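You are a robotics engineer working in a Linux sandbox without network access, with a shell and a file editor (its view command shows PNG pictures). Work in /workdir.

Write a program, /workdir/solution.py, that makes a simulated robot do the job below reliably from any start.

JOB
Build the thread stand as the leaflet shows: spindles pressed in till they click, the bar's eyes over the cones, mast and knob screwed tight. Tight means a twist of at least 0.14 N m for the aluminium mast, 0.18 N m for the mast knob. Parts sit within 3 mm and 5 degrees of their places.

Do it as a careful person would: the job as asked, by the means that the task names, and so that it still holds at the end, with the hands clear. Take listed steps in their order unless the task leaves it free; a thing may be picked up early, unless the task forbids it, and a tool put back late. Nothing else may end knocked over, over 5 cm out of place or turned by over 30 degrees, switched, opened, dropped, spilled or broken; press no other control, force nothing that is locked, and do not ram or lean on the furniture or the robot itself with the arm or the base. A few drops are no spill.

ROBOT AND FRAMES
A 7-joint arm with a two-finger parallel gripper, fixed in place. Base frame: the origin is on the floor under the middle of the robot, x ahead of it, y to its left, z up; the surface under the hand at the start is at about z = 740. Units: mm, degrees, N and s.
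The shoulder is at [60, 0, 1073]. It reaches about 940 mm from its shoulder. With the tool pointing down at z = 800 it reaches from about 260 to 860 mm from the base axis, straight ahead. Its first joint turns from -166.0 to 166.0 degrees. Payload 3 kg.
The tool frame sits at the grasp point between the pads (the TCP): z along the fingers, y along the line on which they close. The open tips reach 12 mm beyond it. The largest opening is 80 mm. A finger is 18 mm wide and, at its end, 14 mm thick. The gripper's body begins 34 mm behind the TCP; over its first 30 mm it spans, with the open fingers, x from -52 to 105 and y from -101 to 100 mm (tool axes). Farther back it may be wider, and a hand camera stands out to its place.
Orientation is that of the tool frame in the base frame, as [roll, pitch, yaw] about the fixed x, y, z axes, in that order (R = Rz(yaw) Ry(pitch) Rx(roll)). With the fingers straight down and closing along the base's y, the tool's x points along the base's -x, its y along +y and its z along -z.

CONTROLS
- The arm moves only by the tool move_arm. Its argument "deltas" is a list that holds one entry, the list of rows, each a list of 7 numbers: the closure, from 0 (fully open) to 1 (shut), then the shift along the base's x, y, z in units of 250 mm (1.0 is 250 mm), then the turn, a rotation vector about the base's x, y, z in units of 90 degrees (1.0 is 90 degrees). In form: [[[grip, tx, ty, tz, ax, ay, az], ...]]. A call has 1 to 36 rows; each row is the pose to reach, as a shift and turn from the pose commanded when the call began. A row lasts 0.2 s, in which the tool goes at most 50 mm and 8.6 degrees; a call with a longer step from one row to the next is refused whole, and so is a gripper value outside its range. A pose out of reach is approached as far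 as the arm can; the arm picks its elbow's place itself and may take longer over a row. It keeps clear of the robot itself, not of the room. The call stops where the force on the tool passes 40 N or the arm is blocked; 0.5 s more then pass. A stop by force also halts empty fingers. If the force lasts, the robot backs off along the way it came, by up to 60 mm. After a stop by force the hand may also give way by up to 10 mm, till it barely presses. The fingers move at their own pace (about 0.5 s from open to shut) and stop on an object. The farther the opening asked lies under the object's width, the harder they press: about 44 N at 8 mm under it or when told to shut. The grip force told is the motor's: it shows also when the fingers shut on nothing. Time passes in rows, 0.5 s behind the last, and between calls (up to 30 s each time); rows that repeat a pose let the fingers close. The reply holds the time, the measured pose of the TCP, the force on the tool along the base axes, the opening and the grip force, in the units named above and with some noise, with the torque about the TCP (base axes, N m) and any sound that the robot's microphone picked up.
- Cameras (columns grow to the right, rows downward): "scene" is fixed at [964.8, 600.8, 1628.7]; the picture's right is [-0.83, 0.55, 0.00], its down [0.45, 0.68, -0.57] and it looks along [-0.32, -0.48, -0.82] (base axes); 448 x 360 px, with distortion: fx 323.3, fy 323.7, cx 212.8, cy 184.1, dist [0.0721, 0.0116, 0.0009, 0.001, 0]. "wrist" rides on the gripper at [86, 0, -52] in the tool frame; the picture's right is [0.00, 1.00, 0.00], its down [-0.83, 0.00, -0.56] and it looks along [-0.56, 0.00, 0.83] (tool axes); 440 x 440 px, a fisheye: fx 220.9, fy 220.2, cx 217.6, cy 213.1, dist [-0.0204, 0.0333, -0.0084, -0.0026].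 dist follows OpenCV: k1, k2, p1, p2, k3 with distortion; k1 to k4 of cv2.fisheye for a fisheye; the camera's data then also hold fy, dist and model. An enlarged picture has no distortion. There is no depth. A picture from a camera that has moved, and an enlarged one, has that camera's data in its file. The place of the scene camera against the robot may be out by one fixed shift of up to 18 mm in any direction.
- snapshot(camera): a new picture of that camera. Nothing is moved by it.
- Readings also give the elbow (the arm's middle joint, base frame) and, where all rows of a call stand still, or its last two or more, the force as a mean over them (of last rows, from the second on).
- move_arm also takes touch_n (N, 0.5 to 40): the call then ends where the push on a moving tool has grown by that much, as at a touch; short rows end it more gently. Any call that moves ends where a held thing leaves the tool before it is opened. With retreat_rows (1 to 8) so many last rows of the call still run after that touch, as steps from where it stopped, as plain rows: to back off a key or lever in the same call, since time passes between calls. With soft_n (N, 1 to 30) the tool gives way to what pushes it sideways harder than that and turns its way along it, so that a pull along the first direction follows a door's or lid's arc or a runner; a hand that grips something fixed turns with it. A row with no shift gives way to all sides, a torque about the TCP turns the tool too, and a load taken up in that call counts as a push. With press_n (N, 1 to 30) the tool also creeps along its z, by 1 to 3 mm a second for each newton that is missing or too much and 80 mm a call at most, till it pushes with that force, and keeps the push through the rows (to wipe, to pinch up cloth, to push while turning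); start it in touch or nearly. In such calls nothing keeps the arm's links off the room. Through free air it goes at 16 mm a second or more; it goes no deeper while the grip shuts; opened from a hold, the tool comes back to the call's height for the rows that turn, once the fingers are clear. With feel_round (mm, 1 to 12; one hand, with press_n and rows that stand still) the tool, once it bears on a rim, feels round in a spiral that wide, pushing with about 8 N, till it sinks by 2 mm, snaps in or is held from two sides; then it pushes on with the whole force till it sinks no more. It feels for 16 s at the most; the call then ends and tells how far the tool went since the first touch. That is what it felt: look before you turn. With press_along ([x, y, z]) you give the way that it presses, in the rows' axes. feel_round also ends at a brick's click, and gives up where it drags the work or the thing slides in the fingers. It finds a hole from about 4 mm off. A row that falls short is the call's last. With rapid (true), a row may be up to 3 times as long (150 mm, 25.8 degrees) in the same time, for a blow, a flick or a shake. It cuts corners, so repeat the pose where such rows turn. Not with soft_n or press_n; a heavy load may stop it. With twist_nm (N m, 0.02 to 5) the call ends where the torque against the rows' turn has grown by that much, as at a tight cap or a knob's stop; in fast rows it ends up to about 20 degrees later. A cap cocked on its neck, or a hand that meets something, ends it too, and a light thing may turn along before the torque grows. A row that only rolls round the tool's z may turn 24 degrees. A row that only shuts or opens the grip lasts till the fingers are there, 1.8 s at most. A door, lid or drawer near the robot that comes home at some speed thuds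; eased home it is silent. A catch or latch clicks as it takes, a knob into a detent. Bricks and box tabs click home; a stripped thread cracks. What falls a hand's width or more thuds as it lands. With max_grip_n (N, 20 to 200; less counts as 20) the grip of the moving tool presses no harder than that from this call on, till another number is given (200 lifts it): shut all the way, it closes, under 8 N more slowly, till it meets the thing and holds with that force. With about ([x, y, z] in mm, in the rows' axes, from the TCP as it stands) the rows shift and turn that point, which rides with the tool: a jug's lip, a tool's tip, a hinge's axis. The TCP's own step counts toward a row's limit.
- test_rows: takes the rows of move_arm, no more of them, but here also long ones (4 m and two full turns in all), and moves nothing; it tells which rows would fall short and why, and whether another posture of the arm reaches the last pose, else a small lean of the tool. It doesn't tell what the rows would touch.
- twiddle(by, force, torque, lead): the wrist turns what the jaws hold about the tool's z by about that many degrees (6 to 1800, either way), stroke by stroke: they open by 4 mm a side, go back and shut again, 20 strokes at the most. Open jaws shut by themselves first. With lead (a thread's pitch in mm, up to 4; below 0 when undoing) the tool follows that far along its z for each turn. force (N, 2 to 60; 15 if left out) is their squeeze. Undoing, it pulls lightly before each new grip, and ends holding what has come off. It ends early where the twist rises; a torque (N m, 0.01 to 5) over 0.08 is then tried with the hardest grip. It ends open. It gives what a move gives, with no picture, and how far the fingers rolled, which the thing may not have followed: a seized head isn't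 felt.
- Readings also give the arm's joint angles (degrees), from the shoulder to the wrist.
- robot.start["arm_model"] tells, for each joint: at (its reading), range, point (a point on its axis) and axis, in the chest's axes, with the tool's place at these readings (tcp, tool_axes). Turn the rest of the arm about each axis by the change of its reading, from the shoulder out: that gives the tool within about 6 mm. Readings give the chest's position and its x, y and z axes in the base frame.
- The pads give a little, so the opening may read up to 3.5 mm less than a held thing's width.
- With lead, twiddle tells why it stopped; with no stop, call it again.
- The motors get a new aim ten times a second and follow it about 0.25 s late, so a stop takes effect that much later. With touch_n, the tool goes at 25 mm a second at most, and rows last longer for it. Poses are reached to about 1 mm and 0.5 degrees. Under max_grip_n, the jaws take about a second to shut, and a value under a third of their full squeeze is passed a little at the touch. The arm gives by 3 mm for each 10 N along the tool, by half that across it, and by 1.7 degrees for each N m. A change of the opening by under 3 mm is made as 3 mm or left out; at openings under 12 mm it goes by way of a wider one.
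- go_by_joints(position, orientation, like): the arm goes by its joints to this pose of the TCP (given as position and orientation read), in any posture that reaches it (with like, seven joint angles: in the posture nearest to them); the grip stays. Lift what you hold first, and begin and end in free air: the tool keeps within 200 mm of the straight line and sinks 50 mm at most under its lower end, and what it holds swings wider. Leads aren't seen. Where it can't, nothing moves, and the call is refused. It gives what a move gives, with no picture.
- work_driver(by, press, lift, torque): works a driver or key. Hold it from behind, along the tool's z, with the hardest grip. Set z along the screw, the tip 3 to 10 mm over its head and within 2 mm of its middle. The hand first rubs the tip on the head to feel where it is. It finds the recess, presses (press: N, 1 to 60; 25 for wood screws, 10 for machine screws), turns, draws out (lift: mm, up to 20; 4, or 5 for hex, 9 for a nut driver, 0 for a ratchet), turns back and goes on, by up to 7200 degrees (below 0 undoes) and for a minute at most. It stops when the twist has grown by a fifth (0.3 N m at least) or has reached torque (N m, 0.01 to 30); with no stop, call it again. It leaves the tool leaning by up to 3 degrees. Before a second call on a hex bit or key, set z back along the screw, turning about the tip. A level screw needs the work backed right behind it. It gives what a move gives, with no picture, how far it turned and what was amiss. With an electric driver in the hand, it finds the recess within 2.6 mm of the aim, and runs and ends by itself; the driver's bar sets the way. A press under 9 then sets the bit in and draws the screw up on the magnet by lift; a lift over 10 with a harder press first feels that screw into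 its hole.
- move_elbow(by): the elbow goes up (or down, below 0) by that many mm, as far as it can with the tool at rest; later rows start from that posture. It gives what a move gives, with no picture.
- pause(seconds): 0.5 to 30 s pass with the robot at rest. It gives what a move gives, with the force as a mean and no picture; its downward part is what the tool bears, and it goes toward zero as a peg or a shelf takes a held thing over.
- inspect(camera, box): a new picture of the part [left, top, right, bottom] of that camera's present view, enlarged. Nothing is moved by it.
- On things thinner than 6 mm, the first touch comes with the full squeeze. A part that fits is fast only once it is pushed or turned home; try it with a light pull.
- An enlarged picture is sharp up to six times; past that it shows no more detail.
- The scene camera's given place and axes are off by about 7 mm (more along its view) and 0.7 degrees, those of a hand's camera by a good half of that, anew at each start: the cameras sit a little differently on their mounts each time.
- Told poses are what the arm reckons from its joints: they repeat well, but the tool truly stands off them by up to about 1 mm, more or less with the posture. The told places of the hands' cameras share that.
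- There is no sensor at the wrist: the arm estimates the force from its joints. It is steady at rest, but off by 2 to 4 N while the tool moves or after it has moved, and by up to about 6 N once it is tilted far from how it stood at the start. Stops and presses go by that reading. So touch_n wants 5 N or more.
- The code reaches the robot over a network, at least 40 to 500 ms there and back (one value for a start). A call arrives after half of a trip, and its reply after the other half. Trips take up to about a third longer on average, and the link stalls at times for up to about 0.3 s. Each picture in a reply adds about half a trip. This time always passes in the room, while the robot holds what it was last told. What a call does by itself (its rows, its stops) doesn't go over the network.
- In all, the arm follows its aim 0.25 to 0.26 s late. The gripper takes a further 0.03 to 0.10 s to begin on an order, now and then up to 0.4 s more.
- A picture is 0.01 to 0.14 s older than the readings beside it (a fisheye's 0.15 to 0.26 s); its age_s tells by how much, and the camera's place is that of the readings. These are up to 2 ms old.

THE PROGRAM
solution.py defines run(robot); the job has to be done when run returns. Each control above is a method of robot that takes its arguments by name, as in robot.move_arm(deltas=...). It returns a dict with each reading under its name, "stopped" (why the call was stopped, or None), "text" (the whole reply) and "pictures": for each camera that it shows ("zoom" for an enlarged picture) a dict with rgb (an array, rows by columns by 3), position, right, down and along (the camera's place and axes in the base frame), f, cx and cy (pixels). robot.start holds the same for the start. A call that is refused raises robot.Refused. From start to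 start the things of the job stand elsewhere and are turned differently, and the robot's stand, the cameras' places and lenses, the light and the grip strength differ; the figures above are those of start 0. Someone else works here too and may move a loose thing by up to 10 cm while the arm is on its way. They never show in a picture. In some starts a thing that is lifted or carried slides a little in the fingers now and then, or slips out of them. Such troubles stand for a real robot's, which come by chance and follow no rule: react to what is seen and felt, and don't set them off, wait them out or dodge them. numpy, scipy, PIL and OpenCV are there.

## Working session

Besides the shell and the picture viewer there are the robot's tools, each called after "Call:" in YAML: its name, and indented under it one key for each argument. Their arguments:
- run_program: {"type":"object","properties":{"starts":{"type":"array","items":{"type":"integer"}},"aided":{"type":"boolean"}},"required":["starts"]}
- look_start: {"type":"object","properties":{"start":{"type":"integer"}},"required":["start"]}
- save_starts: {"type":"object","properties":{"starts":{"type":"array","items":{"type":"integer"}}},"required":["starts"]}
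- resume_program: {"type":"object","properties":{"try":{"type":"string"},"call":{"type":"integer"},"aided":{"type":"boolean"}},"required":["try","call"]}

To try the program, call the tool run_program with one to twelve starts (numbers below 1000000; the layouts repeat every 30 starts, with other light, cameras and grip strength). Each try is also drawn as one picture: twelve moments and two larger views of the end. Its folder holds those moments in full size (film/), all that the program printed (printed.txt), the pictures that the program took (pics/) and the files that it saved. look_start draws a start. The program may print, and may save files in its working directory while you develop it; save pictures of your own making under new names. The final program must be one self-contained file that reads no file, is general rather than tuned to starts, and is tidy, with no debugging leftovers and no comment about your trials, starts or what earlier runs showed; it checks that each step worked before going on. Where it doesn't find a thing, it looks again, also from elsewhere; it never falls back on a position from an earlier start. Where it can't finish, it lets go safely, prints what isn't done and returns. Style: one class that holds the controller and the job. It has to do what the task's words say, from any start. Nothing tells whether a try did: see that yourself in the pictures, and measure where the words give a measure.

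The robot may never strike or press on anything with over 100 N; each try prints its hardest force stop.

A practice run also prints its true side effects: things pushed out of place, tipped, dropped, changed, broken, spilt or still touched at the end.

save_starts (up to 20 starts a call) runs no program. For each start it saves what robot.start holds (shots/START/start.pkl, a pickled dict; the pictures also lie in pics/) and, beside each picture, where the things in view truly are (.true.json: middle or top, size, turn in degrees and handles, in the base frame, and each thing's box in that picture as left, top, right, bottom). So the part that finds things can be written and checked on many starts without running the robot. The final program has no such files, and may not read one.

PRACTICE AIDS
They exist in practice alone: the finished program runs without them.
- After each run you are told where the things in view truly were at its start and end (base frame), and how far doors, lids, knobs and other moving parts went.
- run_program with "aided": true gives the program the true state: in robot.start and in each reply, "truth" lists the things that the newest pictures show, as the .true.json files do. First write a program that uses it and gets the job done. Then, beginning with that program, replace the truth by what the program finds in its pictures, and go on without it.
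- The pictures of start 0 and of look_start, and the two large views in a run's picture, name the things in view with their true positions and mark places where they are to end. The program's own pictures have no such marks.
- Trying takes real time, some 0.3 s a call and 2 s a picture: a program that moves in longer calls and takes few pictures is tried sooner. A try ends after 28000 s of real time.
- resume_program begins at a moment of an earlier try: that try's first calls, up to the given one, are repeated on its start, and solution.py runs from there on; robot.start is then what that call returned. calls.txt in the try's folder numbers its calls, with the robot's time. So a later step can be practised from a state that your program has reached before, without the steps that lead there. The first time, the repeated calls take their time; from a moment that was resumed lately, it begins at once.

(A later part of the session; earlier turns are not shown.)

```bash
cd /workdir && cat src/d_match.py
```

```text
    # ------------------------------------------------------------------ matching shapes to pictures

    def middle(self, name):
        return np.mean(self.bounds(kind_of(name)), axis=0)

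    def look_of(self, name, thin=1):
        """A thing's edges and colour spots; for a turned part, as seen from 60 angles off its axis."""
        kind = kind_of(name)
        if (name, thin) not in self.looks:
            if kind in TURNED:
                angles = np.radians(np.arange(1.5, 180, 3))
                eyes = self.middle(name) + 260 * np.c_[np.sin(angles), 0 * angles, np.cos(angles)]
                looks = [turned_look(kind, eye) for eye in eyes]
            else:
                looks = [flat_look(kind)]
            edges = np.array([edge[::thin] for edge, _ in looks])
            spots = np.array([[point for point, _ in spot] for _, spot in looks], float)
            points = np.concatenate([edges[..., :3], spots], axis=1)
            shown = np.ones(points.shape[:2], bool)
            if kind in TURNED:
                shown = ~self.hidden(points, eyes[:, None], [(kind, np.eye(4))], depth=0.4)
            colours = [list(COLOURS).index(colour or name.split()[0]) for _, colour in looks[0][1]]
            self.looks[name, thin] = points, edges[..., 3:], shown, np.array(colours)
        return self.looks[name, thin]

    def outline(self, name, poses, view, thin=1):
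        """For each pose: the edge points and spots in the base frame, the edges' directions, and what shows."""
        points, directions, shown, _ = self.look_of(name, thin)
        eye = apply(np.linalg.inv(poses), [view['eye']])[:, 0] - self.middle(name)
        side, facing = np.zeros(len(poses), int), (angle_between(eye, UP) < 81)[:, None] | (name != 'bar')
        if kind_of(name) in TURNED:
            side = np.minimum(angle_between(eye, UP) // 3, 59).astype(int)
            poses = poses @ pose(axes=yawed(bearing_of(eye)))
        return apply(poses, points[side]), directions[side] @ np.swapaxes(poses[:, :3, :3], 1, 2), shown[side] & facing

    def open_pixels(self, view, name=None):
        """Where the picture shows neither the hand nor, unless that is sought, the leaflet."""
        leaflet = self.things.get('leaflet') if name not in ('leaflet', self.held) else None
        key = 'open', leaflet is not None and leaflet.tobytes()
        if key not in view['maps']:
            mask = np.zeros(view['rgb'].shape[:2], np.uint8)
            mask[3:-3, 3:-3] = 1
            shapes = []
            if view['tool'] is not None:
                fingers = [skin([box], gap=30.0) + (0, view['opening'] / 2, 0) for box in FINGER_BOXES]
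                palm = [skin([(-20, 20, y, y + 20, -55, -31.5)], gap=30.0) for y in range(-100, 100, 20)]
                shapes = [apply(view['tool'], shape) for shape in fingers + [f * (1, -1, 1) for f in fingers] + palm]
                if view['model']:
                    rows, columns = np.indices(mask.shape)
                    mask[np.hypot(columns - view['cx'], rows - view['cy']) > 1.12 * view['f']] = 0
            if leaflet is not None:
                shapes += [apply(leaflet, [(x + dx, p * LEAFLET_LEAN, p * LEAFLET_TOP) for dx in (0, 60) for p in (q, q + 0.25)])
                           for x in np.arange(-LEAFLET_HALF, LEAFLET_HALF, 60) for q in np.arange(0, 1, 0.25)]
            for shape in shapes:
                hull = cv2.convexHull(np.round(self.project(view, shape)[0]).astype(np.int32))
                cv2.fillConvexPoly(mask, hull, 0)
            view['maps'][key] = cv2.erode(mask, np.ones((5, 5), np.uint8)).astype(bool)
        return view['maps'][key]

    @staticmethod
    def shades(view):
        """The picture at a common brightness."""
        if 'shades' not in view['maps']:
            image = cv2.GaussianBlur(view['rgb'].astype(np.float32), (0, 0), 0.8)
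            view['maps']['shades'] = image / (np.median(image) + 30)
        return view['maps']['shades']

    def colour_map(self, view):
        """How well each pixel agrees with each of the colours, from 0 to 1."""
        if 'colours' not in view['maps']:
            logs = np.log(cv2.GaussianBlur(view['rgb'].astype(np.float32), (0, 0), 0.7) + 8)
            light = logs.mean(axis=2)
            light = light - np.median(light[self.open_pixels(view, 'leaflet')])
            values = np.dstack([logs[..., 0] - logs[..., 1], logs[..., 2] - logs[..., 1], light])
            maps = [np.minimum(values - limits[0::2], limits[1::2] - values) / (0.06, 0.1, 0.3)
                    for limits in np.array(list(COLOURS.values()))]
            view['maps']['colours'] = np.clip(np.min(maps, axis=3) + 0.7, 0, 1).astype(np.float32)
        return view['maps']['colours']

    def edge_map(self, view, blur):
        """Edges as complex numbers that point at twice the angle of their normals, spread by `blur` pixels."""
        blur = 2 ** (np.round(2 * np.log2(max(blur, 1.0))) / 2)
        if blur not in view['maps']:
            image = self.shades(view)
            across, down = (cv2.Sobel(image, cv2.CV_32F, *order) / 8 for order in ((1, 0), (0, 1)))
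            field = np.dstack([(across ** 2 - down ** 2).sum(axis=2), 2 * (across * down).sum(axis=2)])
            field /= cv2.dilate(np.linalg.norm(field, axis=2), np.ones((5, 5), np.uint8))[..., None] + 0.02 ** 2
            field = cv2.GaussianBlur(field, (0, 0), blur) * np.hypot(1, blur / 1.1)
            field = field[..., 0] + 1j * field[..., 1]
            view['maps'][blur] = field / np.maximum(1, np.abs(field))
        return view['maps'][blur]

    @staticmethod
    def pixel_index(view, pixels):
        limits = np.array(view['rgb'].shape[1::-1]) - 1
        columns, rows = np.moveaxis(np.clip(pixels + 0.5, 0, limits).astype(int), -1, 0)
        return rows, columns

    def evidence(self, name, poses, view, blur, thin=1, covered=None):
        """What a view says for a thing at each of these poses.

        Per edge point: how well it lies on an edge (within `blur` mm), the angle that it spans, its distance, whether
        the thing shows it and whether the view does. Then the sum of the spots' colour matches, and their number.
        """
        points, directions, shown = self.outline(name, poses, view, thin)
        count = directions.shape[1]
        pixels, distance = self.project(view, points)
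        along = (self.project(view, points[:, :count] + directions)[0] - pixels[:, :count]) @ (1, 1j)
        length = np.abs(along) + 1e-9
        rows, columns = self.pixel_index(view, pixels)
        seen = shown & self.open_pixels(view, name)[rows, columns]
        if covered is not None:
            seen &= ~covered
        field = self.edge_map(view, blur * view['f'] / np.median(distance))[rows[:, :count], columns[:, :count]]
        spots = self.colour_map(view)[self.look_of(name, thin)[3], rows[:, count:], columns[:, count:]]
        return (-(field * np.conj(along / length) ** 2).real, length / view['f'], distance[:, :count], shown[:, :count],
                seen[:, :count], (spots * seen[:, count:]).sum(axis=1), seen[:, count:].sum(axis=1))

    def covers(self, name, poses, views):
        """For each view and pose, which of a thing's points lie behind other things."""
        return [self.hidden(self.outline(name, poses, view)[0], view['eye'], self.bodies(name, 'leaflet')) for view in views]

    def score(self, name, poses, views, blur=0.6, thin=1, covers=None):
        """How well a thing at each of these poses explains the views' edges and colours, from 0 to 1."""
        if covers is None:
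            covers = self.covers(name, poses, views) if len(poses) == 1 and thin == 1 else [None] * len(views)
        sums = np.zeros((5, len(poses)))
        for view, covered in zip(views, covers):
            edges, span, distance, shown, seen, *spots = self.evidence(name, poses, view, blur, thin, covered)
            length = span * distance
            sums += [(edges * length * seen).sum(axis=1), (length * seen).sum(axis=1), *spots,
                     (length * shown).sum(axis=1) / len(views)]
        least = sums[4] * (0.3 if len(views) == 1 else 0.9)
        off_colour = 0.85 * (1 - sums[2] / np.maximum(sums[3], 1))
        return np.maximum(sums[0], 0) / np.maximum(sums[1], least) * (1 - off_colour)

    def held_support(self, name, poses, views, blur):
        """How much of the views' edges a held part explains at each pose, and how much of its outline they show."""
        weight = np.where(np.abs(self.look_of(name)[1][..., 2]).max(axis=0) > 0.5, 0.15, 1)
        sums = np.zeros((2, len(poses)))
        for view in views:
            edges, span, distance, _, seen, _, _ = self.evidence(name, poses, view, blur)
            span = span * weight * seen * np.sqrt(distance / 100)
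            sums += [((edges - 0.1) * span).sum(axis=1), span.sum(axis=1)]
        return sums

    def nudged(self, name, poses, by, frame=None):
        """Poses shifted by by[:3] and turned by by[3:], about the thing's middle or in the given frame."""
        if frame is None:
            frame = pose(apply(poses, [self.middle(name)])[..., 0, :])
        shift, twist = (np.einsum('...ij,...j->...i', frame[..., :3, :3], part) for part in (by[..., :3], by[..., 3:]))
        if kind_of(name) in TURNED:
            twist = twist - poses[..., :3, 2] * np.sum(twist * poses[..., :3, 2], axis=-1, keepdims=True)
        return pose(frame[..., :3, 3] + shift, turn(twist)) @ shifted(poses, -frame[..., :3, 3])

    def climb(self, name, poses, views, slack, frame=None, blur=3.0, tries=50):
        """Improves each pose by random steps that shrink; slack gives their first size."""
        random = np.random.default_rng(0)
        covers = [np.repeat(covered, tries, axis=0) for covered in self.covers(name, poses, views)]
        for size in (1, 1, 0.7, 0.7, 0.5, 0.35, 0.25, 0.15):
            steps = random.normal(size=(len(poses), tries, 6)) * slack * size * random.uniform(0.2, 1, (len(poses), tries, 1))
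            steps[:, 0] = 0
            trials = self.nudged(name, poses[:, None], steps, frame)
            scores = self.score(name, trials.reshape(-1, 4, 4), views, blur * size, covers=covers).reshape(len(poses), tries)
            poses = trials[np.arange(len(poses)), scores.argmax(axis=1)]
        return poses[np.argsort(-scores.max(axis=1))]

    def edge_matches(self, name, where, view, reach):
        """Pairs a thing's edge points with the picture's nearest clear edges, up to `reach` mm away."""
        points, directions, shown = (part[0] for part in self.outline(name, where[None], view))
        points, shown = points[:len(directions)], shown[:len(directions)]
        pixels, distance = self.project(view, points)
        along = self.project(view, points + directions)[0] - pixels
        weight = np.linalg.norm(along, axis=1) * distance / view['f']
        keep = shown & (weight > 0.15) & self.open_pixels(view, name)[self.pixel_index(view, pixels)]
        others = self.bodies(name, 'leaflet') + ([] if kind_of(name) in TURNED else [(kind_of(name), where)])
        keep[keep] = ~self.hidden(points[keep], self.true_camera(view)[0], others)
        if not keep.any():
            return None
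        pixels, normals, scale = pixels[keep], unit(along[keep, ::-1] * (1, -1)), view['f'] / np.median(distance)
        span = max(1.5, reach * scale)
        offsets = np.arange(-np.ceil(span) - 2, np.ceil(span) + 2.1, 0.5)
        profile = 0
        for aside in (-1.2, 0, 1.2):
            at = (pixels + aside * unit(along[keep]))[:, None] + offsets[:, None] * normals[:, None]
            profile = profile + cv2.remap(self.shades(view), at.astype(np.float32), None, cv2.INTER_LINEAR,
                                          borderMode=cv2.BORDER_REPLICATE) / 3
        slope, offsets = np.linalg.norm(profile[:, 2:] - profile[:, :-2], axis=2), offsets[2:-2]
        before, slope, after = slope[:, :-2], slope[:, 1:-1], slope[:, 2:]
        clear = slope / (slope + 0.04) * (slope >= before) * (slope > after) * (slope > 0.008)
        best = np.arange(len(pixels)), (clear * np.exp(-(offsets / span) ** 2)).argmax(axis=1)
        offset = offsets[best[1]] + 0.25 * (after - before)[best] / np.maximum((2 * slope - before - after)[best], 1e-6)
        return (apply(np.linalg.inv(where), points[keep]), pixels + np.clip(offset, -span - 2, span + 2)[:, None] * normals,
                normals / (0.5 + 0.1 * scale), clear[best] * weight[keep])

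    def fit(self, name, where, views, slack, frame=None, reach=2.0, seen_at=None):
        """Least-squares fit of a pose to the views' edges.

        Given the pose at which each view alone shows the thing, the camera's mounting is fitted too.
        """
        calibrate = seen_at is not None
        spread = np.r_[slack, [5.0] * 3 + [0.6] * 3 if calibrate else [0.0] * 6]
        free = np.flatnonzero(spread)
        known, x = np.r_[np.zeros(6), self.camera_error * (not calibrate)], np.zeros(len(free))
        if calibrate:
            x[-6:] = self.camera_error / spread[6:]

        def unpack(x):
            values = known.copy()
            values[free] += x * spread[free]
            return self.nudged(name, where, values[:6], frame), values[6:]

        def misses(x, matches):
            moved, error = unpack(x)
            return np.concatenate([np.sum((self.project(view, apply(moved, points), error)[0] - pixels) * normals, axis=1)
                                   for view, (points, pixels, normals, _) in matches])
        for part in (1, 1, 0.6, 0.4, 0.3):
            moved, self.camera_error = unpack(x)
            matches = [(view, self.edge_matches(name, seen, view, reach * part))
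                       for view, seen in zip(views, seen_at or [moved] * len(views))]
            matches = [match for match in matches if match[1] is not None]
            if not matches:
                break
            trust = np.concatenate([match[3] for _, match in matches])
            for tolerance in (30, 10, 3) if seen_at else (1.5 * reach * part,) * 3:
                miss = misses(x, matches)
                slopes = np.array([misses(x + step, matches) - miss for step in 0.001 * np.eye(len(x))]) / 0.001
                weighted = slopes * trust / (1 + (miss / tolerance) ** 2)
                x = x - np.linalg.solve(weighted @ slopes.T + np.eye(len(x)), weighted @ miss + x)
            seen_at = None
        moved, self.camera_error = unpack(x)
        return moved

    def search(self, name, views):
        """The pose within reach that best explains the views and stands out from its ground, and its score."""
        kind, middle = kind_of(name), self.middle(name)
        loose, width = name in SEATS, np.ptp(self.bounds(kind), axis=0)[:2].min()
        step = {'leaflet': 16.0, 'tray': 12.0, 'foot': 8.0, 'cone': 8.0}.get(kind, 5.0)
        places = np.array(list(itertools.product(np.arange(-1000, 1000, step), repeat=2)))
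        places = places[(np.hypot(*places.T) < 1000) & (np.hypot(*places.T) > 250)]
        if 'foot' in self.things and name != 'foot':
            places = places[np.linalg.norm(places - self.things['foot'][:2, 3], axis=1) < (650 if loose else 480)]
        taken = [(self.centre(other), 0.8 * width) for other in self.around() if other != name and kind_of(other) == kind]
        for centre, radius in taken + [(centre, 30) for other, centre in self.ruled_out if other == name]:
            places = places[np.linalg.norm(places - centre[:2], axis=1) > radius]
        colour = np.bincount(self.look_of(name)[3]).argmax()

        def stands_out(centres):
            if kind in ('spindle', 'mast'):
                return self.novelty(views, centres)
            return 1 - 0.9 * self.colour_share(views, centres, colour, width) if kind == 'knob' else np.ones(len(centres))
        found = []
        for (tilt, height), support in itertools.product(RESTS[kind], (0, BOARD, 2 * BOARD) if loose else (0,)):
            round_ = kind in TURNED and tilt % 180 == 0
            yaws = np.arange(0, 180 if kind in ('bar', 'tray') else 360, 360 if round_ else 15 if kind in TURNED else 6.0)
            axes = yawed(yaws) @ turn([0.0, tilt, 0])
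            centres = np.c_[places, np.full(len(places), TABLE + support + height)]
            share, weight = self.colour_share(views, centres, colour, width / 4), stands_out(centres)
            likely = np.argsort(-share * weight * (share > 0.4))[:min(np.sum(share > 0.4), 24000 // len(axes))]
            poses = pose(centres[likely, None] - axes @ middle, axes).reshape(-1, 4, 4)
            scores = np.concatenate([self.score(name, poses[i:i + 2000], views, 0.7 * step, thin=3)
                                     for i in range(0, len(poses), 2000)] + [[]]) * np.repeat(weight[likely], len(axes))
            best = np.argsort(-scores)[:200]
            found += [(scores[i], poses[i]) for i in best[self.has_room(name, poses[best])]]
        starts, marks = [], np.vstack([middle, np.diag([0, 0, 30] if kind in TURNED else [60, 0, 0])])
        for _, where in sorted(found, key=lambda item: -item[0]):
            if len(starts) < 10 and all(np.abs(apply(where - other, marks)).max() > 2 * step for other in starts):
                starts.append(where)
        if not starts:
            return None, 0.0
        ends = self.climb(name, np.array(starts), views, FREE_SLACK if loose else FLAT_SLACK * (step / 8), blur=0.6 * step)
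        scores = self.score(name, ends, views, 2.0, covers=self.covers(name, ends, views))
        scores *= self.has_room(name, ends) * stands_out(apply(ends, [middle])[:, 0])
        return ends[scores.argmax()], scores.max()

    def has_room(self, name, poses):
        """Which poses do not have a part within another thing, save where it is made to fit."""
        room = np.full(len(poses), np.inf)
        if name in SEATS and name != 'bar':
            core = apply(poses, np.outer((0.4, 1, 1.6), self.middle(name)))
            for kind, where in self.bodies(name, self.held):
                if kind in ('rack', 'tray', 'foot', 'leaflet'):
                    room = np.minimum(room, np.median(distance_to(kind, apply(np.linalg.inv(where), core)), axis=1))
        return (room > 2.5) | (poses[:, 2, 2] > 0.9) & (name != 'knob')

    def novelty(self, views, places):
        """How far places look other than in the first overviews, from near 0 to 1."""
        def colours(view):
            at = self.pixel_index(view, self.project(view, places)[0])
            return np.where(self.open_pixels(view)[at][:, None], cv2.GaussianBlur(self.shades(view), (0, 0), 1.8)[at], np.nan)
        before = np.array([colours(view) for view in self.first_overviews or views])
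        change = np.array([np.fmin.reduce(np.linalg.norm(colours(view) - before, axis=2)) for view in views])
        return np.clip(np.nansum(change, axis=0) / (np.isfinite(change).sum(axis=0) + 0.1) / 0.2, 0.05, 1)

    def colour_share(self, views, places, colour, size):
        """The mean share of a colour within `size` mm of places, over the views that show them."""
        total, count = np.zeros((2, len(places)))
        for view in views:
            pixels, distance = self.project(view, places)
            at = self.pixel_index(view, pixels)
            seen = self.open_pixels(view)[at]
            if seen.any():
                blur = size * view['f'] / np.median(distance[seen])
                total += seen * cv2.GaussianBlur(self.colour_map(view)[colour], (0, 0), blur)[at]
                count += seen
        return total / np.maximum(count, 1) - 0.2 / (count + 1)
```

```bash
cd /workdir && cat src/e_find.py src/f_plan.py
```

```text
    # ------------------------------------------------------------------ finding things

    def centre(self, name):
        return apply(self.things[name], [self.middle(name)])[0]

    def picture_of(self, name):
        return self.close_up(self.centre(name), 1.15 * np.ptp(self.bounds(kind_of(name)), axis=0).max() + 35)

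    def overview(self, bearing, radius=640.0):
        """A wide picture, looking straight down."""
        axes = tool_axes(bearing, 34.0)
        self.travel(pose(yawed(bearing) @ (radius, 0, TABLE + 450) - axes @ CAMERA_AT, axes))
        return self.close_up(yawed(bearing) @ (radius + 60, 0, TABLE), 640)

    def find(self, name, views):
        """Looks for a thing in these views: first at its last place, then everywhere."""
        if name in self.things:
            last = self.things[name]
            where = self.climb(name, last[None], views, FREE_SLACK if name in SEATS else FLAT_SLACK)[0]
            if self.score(name, where[None], views, 2.0)[0] > FOUND + 0.1:
                self.things[name] = last if near(where, last, 2, 1) else where
                return True
        where, score = self.search(name, views)
        if score > FOUND:
            self.things[name] = where
        return score > FOUND

    def find_work(self):
        """Finds the leaflet and the foot, beginning where the scene camera is aimed."""
        scene = self.lenses['scene']
        aim = scene['eye'] + scene['axes'][2] * (TABLE - scene['eye'][2]) / scene['axes'][2, 2]
        for aside in (0, 30, -30, 60, -60):
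            views = [self.overview(bearing_of(aim) + aside), self.snapshot()]
            self.find('leaflet', views)
            if self.find('foot', views):
                self.things.pop('leaflet', None)
                return views[1]
        raise Setback('the foot is not found')

    def find_boards(self, views):
        """Finds the two boards. The rack is the one, and lies the way round, that shows its parts."""
        if 'rack' in self.things and self.score('rack', self.things['rack'][None], views, 3.0)[0] > FOUND:
            return
        self.things.pop('rack', None)
        boards = [self.things.pop(name) for name in [n for n in ('tray', 'other tray') if self.find(n, views)]]
        ways = [(i, board @ pose(axes=yawed(flip))) for i, board in enumerate(boards) for flip in (0.0, 180.0)]
        scores = [sum(self.score(name, (rack @ pose(place))[None], views, 4.0)[0] for name, place in ON_RACK.items())
                  for _, rack in ways]
        if max(scores, default=0) > FOUND:
            index, self.things['rack'] = ways[np.argmax(scores)]
            self.things.update({name: self.things['rack'] @ pose(place) for name, place in ON_RACK.items()
                                if name not in (*self.built, self.held)})
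            del boards[index]
        self.things.update(zip(('tray', 'other tray'), boards))

    def survey(self):
        """Looks down on the work from several sides and finds all that is not yet built."""
        views = [] if 'foot' in self.things else [self.find_work()]
        bearing = bearing_of(self.centre('foot'))
        for stations in (((23, 640), (0, 640), (-23, 640)), ((-40, 560), (-12, 740), (12, 740), (40, 560))):
            views += [self.overview(bearing + aside, radius) for aside, radius in stations]
            found = [self.find('leaflet', views)]
            self.overviews = [view for view in views if not view['model']]
            self.find_boards(self.overviews)
            found += [self.find(name, self.overviews) for name in ('foot', *SEATS) if name not in (*self.built, self.held)
                      and not (kind_of(name) in ('spindle', 'mast') and name in self.things)]
            if all(found):
                break
        if 'leaflet' not in self.things or 'mast' not in self.things and not self.calibrated:
            raise Setback('the tall things are not found')
        self.floor = TABLE
        self.first_overviews = self.first_overviews or self.overviews
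        self.move_built()

    def calibrate(self):
        """Looks at the foot from all round, which gives both its place and how the hand camera is mounted."""
        views, seen_at = [], []
        for _ in range(8):
            self.go_to_view(self.centre('foot'), 'foot', views, tilts=(-15, 0, 34), yaw_apart=80)
            view = self.close_up(self.centre('foot'), 210)
            where = self.climb('foot', self.things['foot'][None], [view], 1.5 * FLAT_SLACK, blur=5.0, tries=200)[0]
            where = self.fit('foot', where, [view], FLAT_SLACK)
            if self.score('foot', where[None], [view])[0] < FOUND:
                break
            views.append(view)
            seen_at.append(where)
            if len(views) == 5:
                where = self.fit('foot', where, views, FLAT_SLACK, seen_at=seen_at)
                where = self.fit('foot', where, views + self.overviews, FLAT_SLACK, seen_at=[where] * 5 + [
                    self.climb('foot', where[None], [view], FLAT_SLACK)[0] for view in self.overviews])
                if min(self.score('foot', where[None], [view])[0] for view in views) < FOUND:
                    break
                self.things['foot'], self.calibrated = where, True
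                for name in self.things.keys() - {'foot', *ON_RACK}:
                    slack = FREE_SLACK if name in SEATS else FLAT_SLACK
                    self.things[name] = self.climb(name, self.things[name][None], self.overviews, slack)[0]
                return
        self.camera_error = np.zeros(6)
        raise Setback('the foot does not show where it was')

    def move_built(self):
        self.things.update({name: self.seat(name) for name in self.built})

    def refine(self, name, views):
        """Fits a thing's pose to close views. Tells whether each of them shows it there.

        Where the views leave a doubt, the thing is taken to stand upright.
        """
        last, slack = self.things[name], FREE_SLACK if name in SEATS else FLAT_SLACK
        ends = self.climb(name, np.array([last] * 3), views, slack, blur=2.5)[:1]
        if name == 'knob':
            leans = np.vstack([ring(0, 0, 0, lean, count)[:, :3] for lean, count in ((0, 1), (15, 6), (30, 10), (90, 10), (180, 1))])
            starts = pose(apply(ends[0], [self.middle(name)]), turn(leans)) @ pose(-self.middle(name))
            ends = self.climb(name, starts, views, slack / 2, blur=1.5, tries=30)[:4]
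        fits = [self.fit(name, where, views, slack) for where in ends]
        for where in (*fits, last):
            if angle_between(where[:3, 2], UP) < 12:
                where = self.nudged(name, where, np.r_[0, 0, 0, swing(where[:3, 2], UP)])
                fits.append(self.fit(name, where, views, slack * (1, 1, 1, 0, 0, 1)))
        scores = np.array([[self.score(name, where[None], [view])[0] for view in views] for where in fits])
        tilts = angle_between(np.array(fits)[:, :3, 2], UP)
        best = np.argmax(scores.mean(axis=1) + 0.05 * (tilts < 0.01) + 0.05 * (tilts < 45))
        if scores[best].mean() < FOUND + 0.03 * (len(views) > 1) or scores[best].min() < 0.65 * FOUND:
            return False
        self.things[name] = fits[best]
        self.move_built()
        return True

    def measure(self, name):
        """Looks at a thing from two sides. Gives the views, or None if it is not at its last place."""
        views = []
        for _ in range(2):
            self.go_to_view(self.centre(name), name, views, 215 + self.middle(name)[2] * 0.8)
            views.append(self.picture_of(name))
            if not self.refine(name, views):
                return None
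        return views

    def guesses(self, name):
        """Where a thing may be: at its last place, where a new survey shows it, or in one of its own places."""
        yield self.things.get(name)
        for _ in range(2):
            if name != 'foot':
                self.things.pop(name, None)
            self.survey()
            yield self.things.get(name)
            if name in self.things and name in SEATS:
                self.ruled_out.append((name, self.centre(name)))
            if name in ON_RACK and 'rack' in self.things:
                yield self.things['rack'] @ pose(ON_RACK[name])
            if name in SEATS:
                yield self.seat(name)

    def locate(self, name):
        """Measures a thing, and searches for it if it has been moved. Gives the views."""
        self.ruled_out = []
        for guess in self.guesses(name):
            if guess is not None:
                self.things[name] = guess
                views = self.measure(name)
                if views:
                    return views
        if name != 'foot':
            self.things.pop(name, None)
        raise Setback(f'the {name} is not found')

    # ------------------------------------------------------------------ choosing grips

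    def seat(self, name):
        return self.things['foot'] @ pose(SEATS[name])

    def world_at(self, name):
        """The things as they will stand when a part's turn has come."""
        earlier = itertools.takewhile(lambda other: other != name, SEATS)
        return {**self.things, **{other: self.seat(other) for other in earlier}}

    def best_tool(self, name, where, in_hand, rise, things):
        """The best tool pose for holding a part at a pose, to be reached straight down from `rise` mm higher.

        Gives its merit and the pose, or None.
        """
        yaws = np.arange(0, 360, 5.0 if kind_of(name) in TURNED else 180.0)
        tools = where @ pose(axes=yawed(yaws)) @ np.linalg.inv(in_hand)
        tools = tools[tools[:, 2, 2] < 0.05]
        opening, merit = self.opening_for(name, in_hand), np.zeros(len(tools))
        if name in things:
            things = {**things, name: where}
        for height in (0, 6, *np.linspace(0, rise, 2 + int(rise / 30))[1:]):
            if not len(tools):
                return None
            raised = shifted(tools, UP * height)
            joints, room = self.postures(raised) if height in (0, rise) else (None, np.full(len(tools), 20))
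            gap = self.clearance(raised, joints, opening, things=things, cap=10.0)
            merit = merit + (gap + np.minimum(room, 20) / 4) * (1 if height in (0, 6) else 1 / (1 + int(rise / 30)))
            if height == 0:
                merit -= np.abs(joints[:, 6] - self.joints[6]) / 120
            good = (gap > (1.2 if height == 0 else 2.5)) & (room > 5)
            tools, merit = tools[good], merit[good]
        return (merit.max(), tools[merit.argmax()]) if len(tools) else None

    @staticmethod
    def holds(name):
        """The ways to have a part in the hand, the straight ones first, as (merit, its pose in the tool frame)."""
        points, rolls = HANDLING[kind_of(name)].points, BAR_ROLLS if name == 'bar' else (0,)
        for roll, tilt, (rank, (x, z)), side in itertools.product(rolls, GRIP_TILTS, enumerate(points), (1.0, -1.0)):
            if (tilt or side > 0) and (tilt < 40 if name == 'bar' else tilt > 40 or not x):
                tool = pose((0, 0, 4), turn([float(roll), 0, 0])) @ pose((-side * x, 0, z - 4), tool_axes(0.0, side * tilt))
                yield -2 * rank - tilt / 6 - 6 * (tilt > 0) - abs(roll), np.linalg.inv(tool)

    def grips(self, name, where, things, holds=None):
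        """The ways to pick a part up, as (merit, tool pose, the part in the hand)."""
        for merit, in_hand in self.holds(name) if holds is None else holds:
            if abs(angle_between(in_hand[:3, 2], -UP) - angle_between(where[:3, 2], UP)) < 70:
                best = self.best_tool(name, where, in_hand, 2 * HOVER, things)
                if best:
                    yield best[0] + merit, best[1], in_hand

    def seat_tool(self, name, in_hand, things):
        """The best tool pose for taking a part down to its seat, with its merit."""
        handling = HANDLING[kind_of(name)]
        rise = handling.entry - handling.low + HOVER
        return self.best_tool(name, shifted(self.seat(name), UP * handling.low), in_hand, rise, things)

    def direct_grip(self, name, where, things):
        """The best grip that serves both to pick a part up and to seat it, or None."""
        options = []
        for merit, tool, in_hand in self.grips(name, where, things):
            at_seat = self.seat_tool(name, in_hand, things)
            if at_seat:
                options.append((merit + at_seat[0], tool, in_hand))
                if len(options) >= 8 or options[-1][0] > 72:
                    break
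        return max(options, key=lambda option: option[0], default=None)

    def free_poses(self, name):
        """Poses at which a part could be put down, clear of all else: upright and near ones first."""
        kind, things = kind_of(name), self.world_at(name)
        grid = np.array(list(itertools.product(np.arange(-800, 800, 25.0), repeat=2)))
        places = np.c_[grid, np.full(len(grid), TABLE)][np.abs(np.hypot(*grid.T) - 630) < 150]
        places = places[self.colour_share(self.overviews, places, list(COLOURS).index('mat'), 35.0) > 0.8]
        if 'tray' in things:
            places = np.vstack([places, apply(things['tray'], [(x, y, BOARD) for x in (-50, 0, 50) for y in (-35, 0, 35)])])
        room = np.full(len(places), 130.0)
        for other, where in (*things.items(), *self.things.items()):
            if other not in (name, 'tray'):
                room = np.minimum(room, distance_to(kind_of(other), apply(np.linalg.inv(where), places + 10 * UP)))
        merit = room - 0.15 * np.linalg.norm(places - self.centre(name), axis=1)
        chosen = []
        for i in np.argsort(-merit):
            if len(chosen) < 8 and room[i] > 65 and all(np.linalg.norm(places[i] - other) > 60 for other in chosen):
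                chosen.append(places[i])
        for tilt, height in RESTS[kind][kind in ('spindle', 'mast'):2]:
            for place in chosen:
                for yaw in (0,) if kind in TURNED and tilt == 0 else (180, 135, 225, 90, 270):
                    axes = yawed(bearing_of(place) + yaw) @ turn([0.0, tilt, 0])
                    yield pose(place + height * UP - axes @ self.middle(name), axes)

    def parkings(self, name, in_hands):
        """Free poses for a part, each with the first of these grips that gets it there and the tool's pose."""
        for where in self.free_poses(name):
            bests = ((index, self.best_tool(name, where, in_hand, 2 * HOVER, self.around()))
                     for index, in_hand in enumerate(in_hands))
            yield from itertools.islice(((where, index, best[1]) for index, best in bests if best), 1)

    def best_grips(self, name, where):
        """The best way to pick a part up for each of its tilts in the hand."""
        grips = sorted(self.grips(name, where, self.things), key=lambda grip: -grip[0])
        tilts = [tuple(np.round(in_hand[:3, 2], 2)) for _, _, in_hand in grips]
        return [grip for index, grip in enumerate(grips) if tilts[:index].count(tilts[index]) < 2]

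    def parking(self, name, in_hands):
        """Where to put a part so that it can be seated from there, or else after one more move.

        Gives the index of the grip and the tool's pose, or None.
        """
        things = self.world_at(name)
        seating = [hold for hold in self.holds(name) if self.seat_tool(name, hold[1], things)]
        reached = []
        for where, *parking in self.parkings(name, in_hands):
            if any(self.grips(name, where, things, seating)):
                return parking
            reached.append((where, parking))
        for where, parking in reached[:4]:
            onward = self.parkings(name, [in_hand for _, _, in_hand in self.best_grips(name, where)])
            if any(any(self.grips(name, then, things, seating)) for then, _, _ in onward):
                return parking
        return reached[0][1] if reached and self.held else None
```

```bash
cd /workdir && cat src/g_handle.py src/h_job.py src/z_run.py
```

```text
    # ------------------------------------------------------------------ handling parts

    def rise(self, height):
        self.follow(self.line(self.aim, shifted(self.aim, height * UP), step=15.0))

    def comes_loose(self):
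        """Lifts the gripped part out of where it is. If it is fast or bears something else, lets go of it."""
        start, name = self.aim, self.held
        on_stand = np.hypot(*(self.things[name] - self.seat(name))[:2, 3]) < 12
        height = 2 * HOVER + on_stand * HANDLING[kind_of(name)].entry
        stopped = self.slide(shifted(start, height * UP), step=5.0, touch_n=12)
        if not self.holding():
            raise Setback(f'the {name} has slipped out')
        if stopped:
            self.slide(start, step=2.0, touch_n=12)
            self.let_go()
        return not stopped

    def pick_up(self, name, tool, in_hand, views):
        self.take(name, tool, in_hand, views)
        if not self.comes_loose():
            raise Setback(f'the {name} does not come loose')

    def holding(self):
        return self.held is not None and self.opening > 4

    def take(self, name, tool, in_hand, views=()):
        """Comes straight down on a part and grips it. With the views it was measured in, it looks once more."""
        self.set_opening(self.opening_for(name, in_hand))
        self.travel(shifted(tool, 2 * HOVER * UP))
        self.lift_elbow()
        if views:
            planned, before = tool, self.things[name]
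            seen = self.refine(name, [*views, self.picture_of(name)])
            tool = self.things[name] @ np.linalg.inv(before) @ tool
            if not seen or not near(planned, tool, 4, 10):
                raise Setback(f'the {name} has been moved')
        self.slide(shifted(tool, 1.6 * HOVER * UP))
        self.slide(tool, step=5.0, touch_n=10)
        if not near(self.tool, tool, 2.5, 2):
            raise Setback(f'the fingers met something at the {name}')
        self.set_opening(0)
        if not -7 < self.opening - self.width_in(name, in_hand) < 4:
            raise Setback(f'the {name} is not in the fingers')
        miss = (np.linalg.inv(self.tool) @ tool)[:3, 3]
        self.held, self.in_hand = name, shifted(in_hand, miss * (1, 0, 1))
        self.picked, self.misses = Pick(self.in_hand, -self.tool[2, :3]), 0

    def let_go(self, height=2 * HOVER):
        name, self.held = self.held, None
        self.set_opening(self.opening_for(name, self.in_hand))
        self.rise(height)

    def held_pose(self, name, views, swings):
        """Where the held part shows, and its score. It may have slid along the pads or turned between them."""
        pads = self.tool @ pose((0, 0, 3))
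        roll = 10.0 if abs(self.picked.in_hand[2, 1]) > 0.05 else 0.2
        gripped = self.fit(name, self.tool @ self.picked.in_hand, views, np.array([0, 0.8, 0, roll, 0, 0]), pads)
        ways = unit(np.array([-pads[2, :3], self.picked.down]) * (1, 0, 1))
        ways = range(1 + (angle_between(*ways) > 20)), ways
        way, slides, swings = (grid.ravel() for grid in np.meshgrid(ways[0], np.arange(-7.5, 26, 0.75), swings))
        poses = self.nudged(name, gripped, np.c_[slides[:, None] * ways[1][way], np.outer(swings, (0, 1, 0))], pads)
        doubt = 0.005 * np.log1p(np.abs(slides)) + 0.01 * np.log1p(np.abs(swings)) + 0.04 * (swings != 0)
        support, outline = np.hstack([self.held_support(name, some, views, 0.7) for some in np.array_split(poses, 9)])
        outline = outline[swings == 0].max()
        results = []
        for best in {np.argmax(support / outline - doubt - (np.abs(swings) > limit)) for limit in (0, 5, 20, 90)}:
            where = self.fit(name, poses[best], views, HELD_SLACK, pads, 1.5)
            results.append((where, self.held_support(name, where[None], views, 0.5)[0, 0] / outline - doubt[best]))
        return max(results, key=lambda result: result[1])

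    def check_hold(self):
        """Looks at the held part, and takes note if it has shifted in the fingers.

        A part that hangs in balance and has touched nothing is expected to slide at most, not to turn.
        """
        name, expected = self.held, self.tool @ self.in_hand
        if not self.holding():
            raise Setback(f'the {name} has slipped out')
        views = [self.close_up(self.tool[:3, 3], 80)]
        if np.ptp(self.bounds(kind_of(name)), axis=0).max() > 60:
            views.append(self.close_up(apply(expected, [(0, 0, 10)])[0], 220 if name == 'bar' else 90))
        lever = np.cross(apply(self.picked.in_hand, [self.middle(name)])[0] - (0, 0, 3), self.picked.down)[1]
        steady = abs(lever) < 8 and angle_between(-self.tool[2, :3], self.picked.down) < 20 and not self.misses
        for swings in ([0.0], SWINGS)[not steady:]:
            where, score = self.held_pose(name, views, swings)
            if score > SEEN_IN_HAND:
                if not near(where, expected, 1.3, 2):
                    self.in_hand = np.linalg.inv(self.tool) @ where
                return

    def check_foot(self):
        """Sees whether the foot stands where it did, if enough of it shows from here."""
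        view = self.close_up(self.centre('foot'), 230)
        shown = self.edge_matches('foot', self.things['foot'], view, 1.0)
        if shown and len(shown[0]) > 0.3 * len(flat_look('foot')[0]) and not self.refine('foot', [view]):
            self.locate('foot')

    def bring(self, name):
        """Carries the held part over its seat. Gives the tool's pose for taking it down there."""
        handling = HANDLING[kind_of(name)]
        for _ in range(4):
            best = self.seat_tool(name, self.in_hand, self.around())
            if best is None:
                self.put_aside()
                raise Setback(f'the {name} needs another grip')
            on_foot = np.linalg.inv(self.things['foot']) @ best[1] @ self.in_hand
            hover = shifted(best[1], (handling.entry - handling.low + HOVER) * UP)
            self.travel(hover)
            self.lift_elbow()
            self.check_foot()
            self.check_hold()
            goal = self.things['foot'] @ on_foot @ np.linalg.inv(self.in_hand)
            if near(goal, best[1], 4, 4) and near(self.tool, hover, 3, 3):
                return goal
        raise Setback(f'the {name} does not keep still in the hand')

    def clicked(self):
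        return 'snap' in self.heard or 'click' in self.heard

    def lower(self, name, goal):
        """Takes the held part down into its fit. After two misses it also tries round about."""
        spindle, handling = kind_of(name) == 'spindle', HANDLING[kind_of(name)]
        depth = handling.entry - handling.low
        asides = [np.zeros(3), *ring(0, 0, 0, handling.play, 6)[:, :3], *ring(0, 0, 0, 1.9 * handling.play, 9)[:, :3]]
        self.heard = ''

        def height():
            return self.tool[2, 3] - goal[2, 3] + handling.low
        for aside in asides if self.misses > 1 else asides[:1]:
            above = shifted(goal, aside + (depth + 6) * UP)
            self.follow(self.line(self.aim, above, step=15.0))
            self.slide(shifted(goal, aside - 4 * UP), step=2.0 if depth < 20 else 3.5, touch_n=10)
            if spindle and self.holding() and handling.inside < height() < handling.entry + (-1 if aside.any() else 5):
                self.call('move_arm', deltas=[[[self.closure] + [0.0] * 6] * 4], press_n=14, feel_round=4,
                          press_along=[0, 0, -1])
            if not self.holding():
                raise Setback(f'the {name} has slipped out')
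            beside = (spindle or name in THREADS) and height() < handling.low - 2.5
            if height() < handling.inside and not beside or spindle and self.clicked():
                return
            self.rise(max(0, above[2, 3] - self.aim[2, 3]))
            if beside:
                break
        self.misses += 1
        raise Setback(f'the {name} does not go into its place')

    def grip_in_line(self, name, lean):
        """Has a part that stands in its fit in the fingers, with the tool within `lean` degrees of its axis."""
        if self.held:
            if angle_between(self.tool[:3, 2], -UP) < lean and np.hypot(*(self.tool - self.seat(name))[:2, 3]) < 1.2 * lean:
                return
            self.let_go()
        self.things[name] = shifted(self.seat(name), (self.things[name] - self.seat(name))[2, 3] * UP)
        straight = [(merit, in_hand) for merit, in_hand in self.holds(name) if angle_between(in_hand[:3, 2], -UP) < lean]
        for _, tool, in_hand in self.grips(name, self.things[name], self.things, straight):
            return self.take(name, tool, in_hand)
        raise Setback(f'the {name} cannot be taken from above')

    def press_home(self, name):
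        """Pushes a spindle that stands in its socket down till it clicks. Without a click, a pull tells."""
        for force in (29, 36):
            if not self.clicked():
                self.grip_in_line(name, 15.0)
                self.slide(shifted(self.aim, -36 * UP), step=2.0, touch_n=force)
        if self.clicked():
            self.let_go()
        elif self.comes_loose():
            self.misses += 1
            raise Setback(f'the {name} has not clicked')

    def roll(self, angle):
        """Turns the tool about its z. Gives the twist that it then feels against such a turn."""
        self.slide(self.aim @ pose(axes=yawed(angle)), twist_nm=0.6)
        return -np.dot(self.reading['wrist_torque'], self.tool[:3, 2])

    def last_turn(self, name):
        """Grips a thread's head and turns it on in small steps till it is well tight. Gives the most twist felt."""
        self.roll(min(0.0, 45 - self.joints[6]))
        idle = np.mean([self.roll(2.0) for _ in range(4)][1:])
        self.set_opening(0)
        most, turned = 0.0, 0.0
        while most < THREADS[name][0] + 0.18 and turned < 45:
            step = 3.0 if most < 0.08 else 1.2
            most, turned = max(most, self.roll(step) - idle), turned + step
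        self.set_opening(self.opening_for(name, self.in_hand))
        return most

    def screw_tight(self, name):
        """Runs a part down its thread with a light grip, then tightens it."""
        self.grip_in_line(name, 2.5)
        tight, pitch = THREADS[name]
        lowest = self.tool[2, 3] - HANDLING[name].low - 3
        self.held, twist = None, 0.0
        for count in range(6):
            if twist < tight + 0.03 and self.tool[2, 3] > lowest:
                stopped = self.call('twiddle', by=1800, force=20, torque=0.08, lead=pitch)['stopped']
                twist = self.last_turn(name) if stopped or count > 1 else 0.0
        self.rise(2 * HOVER)
        if twist < tight + 0.03:
            raise Setback(f'the {name} has not come tight')

    def put_aside(self):
        """Puts the held part down at a free place, from where it can be taken and seated."""
        parking = self.parking(self.held, [self.in_hand])
        if parking is None:
            raise Setback(f'there is no place for the {self.held}')
        self.put_down(parking[1])

    def put_down(self, tool):
        where = tool @ self.in_hand
        self.travel(shifted(tool, HOVER * UP))
        self.check_hold()
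        tool = where @ np.linalg.inv(self.in_hand)
        self.follow(self.line(self.aim, shifted(tool, 12 * UP), step=15.0))
        self.slide(shifted(tool, -3 * UP), step=2.0, touch_n=8)
        self.let_go()

    def set_aside(self, name, views):
        """Moves a part to a better place, if it can be picked up. Tells whether it did."""
        grips = self.best_grips(name, self.things[name])
        parking = grips and self.parking(name, [in_hand for _, _, in_hand in grips])
        if parking:
            self.pick_up(name, *grips[parking[0]][1:], views)
            self.put_down(parking[1])
        return bool(parking)

    def in_the_way(self, name):
        """A loose part that keeps the hand from this one, or None."""
        others = [other for other in SEATS if other in self.things and other not in (name, *self.built)]
        others.sort(key=lambda other: (kind_of(other) in ('spindle', 'mast'), np.linalg.norm(self.centre(other) - self.centre(name))))
        for count in (1, 2):
            for gone in itertools.combinations([other for other in others if np.linalg.norm(self.centre(other) - self.centre(name)) < 220], count):
                if any(self.grips(name, self.things[name], {key: self.things[key] for key in self.things.keys() - gone})):
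                    return gone[0]
        return None

    def choose_grip(self, name, views):
        """A grip that will seat the part at its turn, and the views in which it was last measured.

        Where there is none, the part is moved first, or else what is in the way.
        """
        for _ in range(5):
            grip = self.direct_grip(name, self.things[name], self.world_at(name))
            if grip:
                return *grip[1:], views
            if not self.set_aside(name, views):
                other = self.in_the_way(name)
                if other is None or not self.set_aside(other, self.locate(other)):
                    break
            views = self.locate(name)
        raise Setback(f'the {name} cannot be gripped')

    # ------------------------------------------------------------------ the job

    def off_seat(self, name):
        """How far a part is seen from its seat, in mm and degrees, or None if it is not seen there."""
        built, self.built = self.built, [other for other in self.built if other != name]
        self.things[name] = seat = self.seat(name)
        try:
            if not self.measure(name):
                return None
        finally:
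            self.built = built
        miss = np.linalg.inv(seat) @ self.things[name]
        angle = angle_between(miss[:3, 2], UP)
        if name == 'bar':
            angle = max(angle, abs((bearing_of(miss[:3, 0]) + 90) % 180 - 90))
        return np.linalg.norm(apply(miss, [self.middle(name)]) - self.middle(name)), angle

    def entered(self, name):
        """Whether a part that has to be pressed or screwed home already stands in its fit."""
        miss = np.linalg.inv(self.seat(name)) @ self.things[name]
        return (np.hypot(*miss[:2, 3]) < 6 and angle_between(miss[:3, 2], UP) < 10
                and -4 < miss[2, 3] < HANDLING[kind_of(name)].entry and (name in THREADS or 'spindle' in name))

    def mount(self, name):
        """One step of the leaflet."""
        kind = kind_of(name)
        if self.held != name:
            if self.held:
                self.put_aside()
            views = self.locate(name)
            if not self.entered(name):
                self.pick_up(name, *self.choose_grip(name, views))
        elif self.misses == 2:
            self.locate('foot')
        if self.held:
            self.lower(name, self.bring(name))
        if kind == 'spindle':
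            return self.press_home(name)
        if name in THREADS:
            self.screw_tight(name)
        else:
            self.let_go(HANDLING[kind].entry - HANDLING[kind].low + HOVER)
        self.check_seat(name)

    def check_seat(self, name):
        miss = self.off_seat(name)
        if miss is None or miss[0] > 2.8 or miss[1] > 3.5:
            raise Setback(f'the {name} does not sit in its place')

    def prepare(self):
        self.survey()
        self.calibrate()

    def make_ready(self, name):
        """Moves a part now if the half-built stand would leave no way to take it to its seat."""
        if self.held:
            self.put_aside()
        if name in self.things and not self.direct_grip(name, self.things[name], self.world_at(name)):
            self.choose_grip(name, self.locate(name))

    def recover(self):
        """Gets the hand free after a setback. A part that is still held stays in it."""
        if self.held and not self.holding():
            del self.things[self.held]
            self.held = None
        if not self.held and self.opening < 60:
            self.set_opening(self.opening + 10)
        if self.clearance(self.tool[None], load=self.load_points())[0] < 15 and self.floor == TABLE:
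            self.slide(shifted(self.aim, 2 * HOVER * UP), step=5.0, touch_n=20)

    def attempt(self, step, *arguments, tries=6):
        """Runs a step, and again after each setback. Tells whether it worked."""
        for _ in range(tries):
            try:
                step(*arguments)
                return True
            except (Setback, self.robot.Refused) as setback:
                print(f'Setback: {setback}.')
                self.recover()
        return False

    def finish(self):
        if self.held:
            self.put_aside()
        self.overview(bearing_of(self.centre('foot')))

    def run(self):
        if self.attempt(self.prepare):
            for name in SEATS:
                self.attempt(self.make_ready, name, tries=2)
            for name in SEATS:
                if not self.attempt(self.mount, name):
                    break
                self.built.append(name)
                self.move_built()
            self.attempt(self.finish, tries=2)
        left = [name for name in SEATS if name not in self.built]
        print('Not done: ' + ', '.join(left) + '.' if left else 'The thread stand is built.')


def run(robot):
    ThreadStandBuilder(robot).run()
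```

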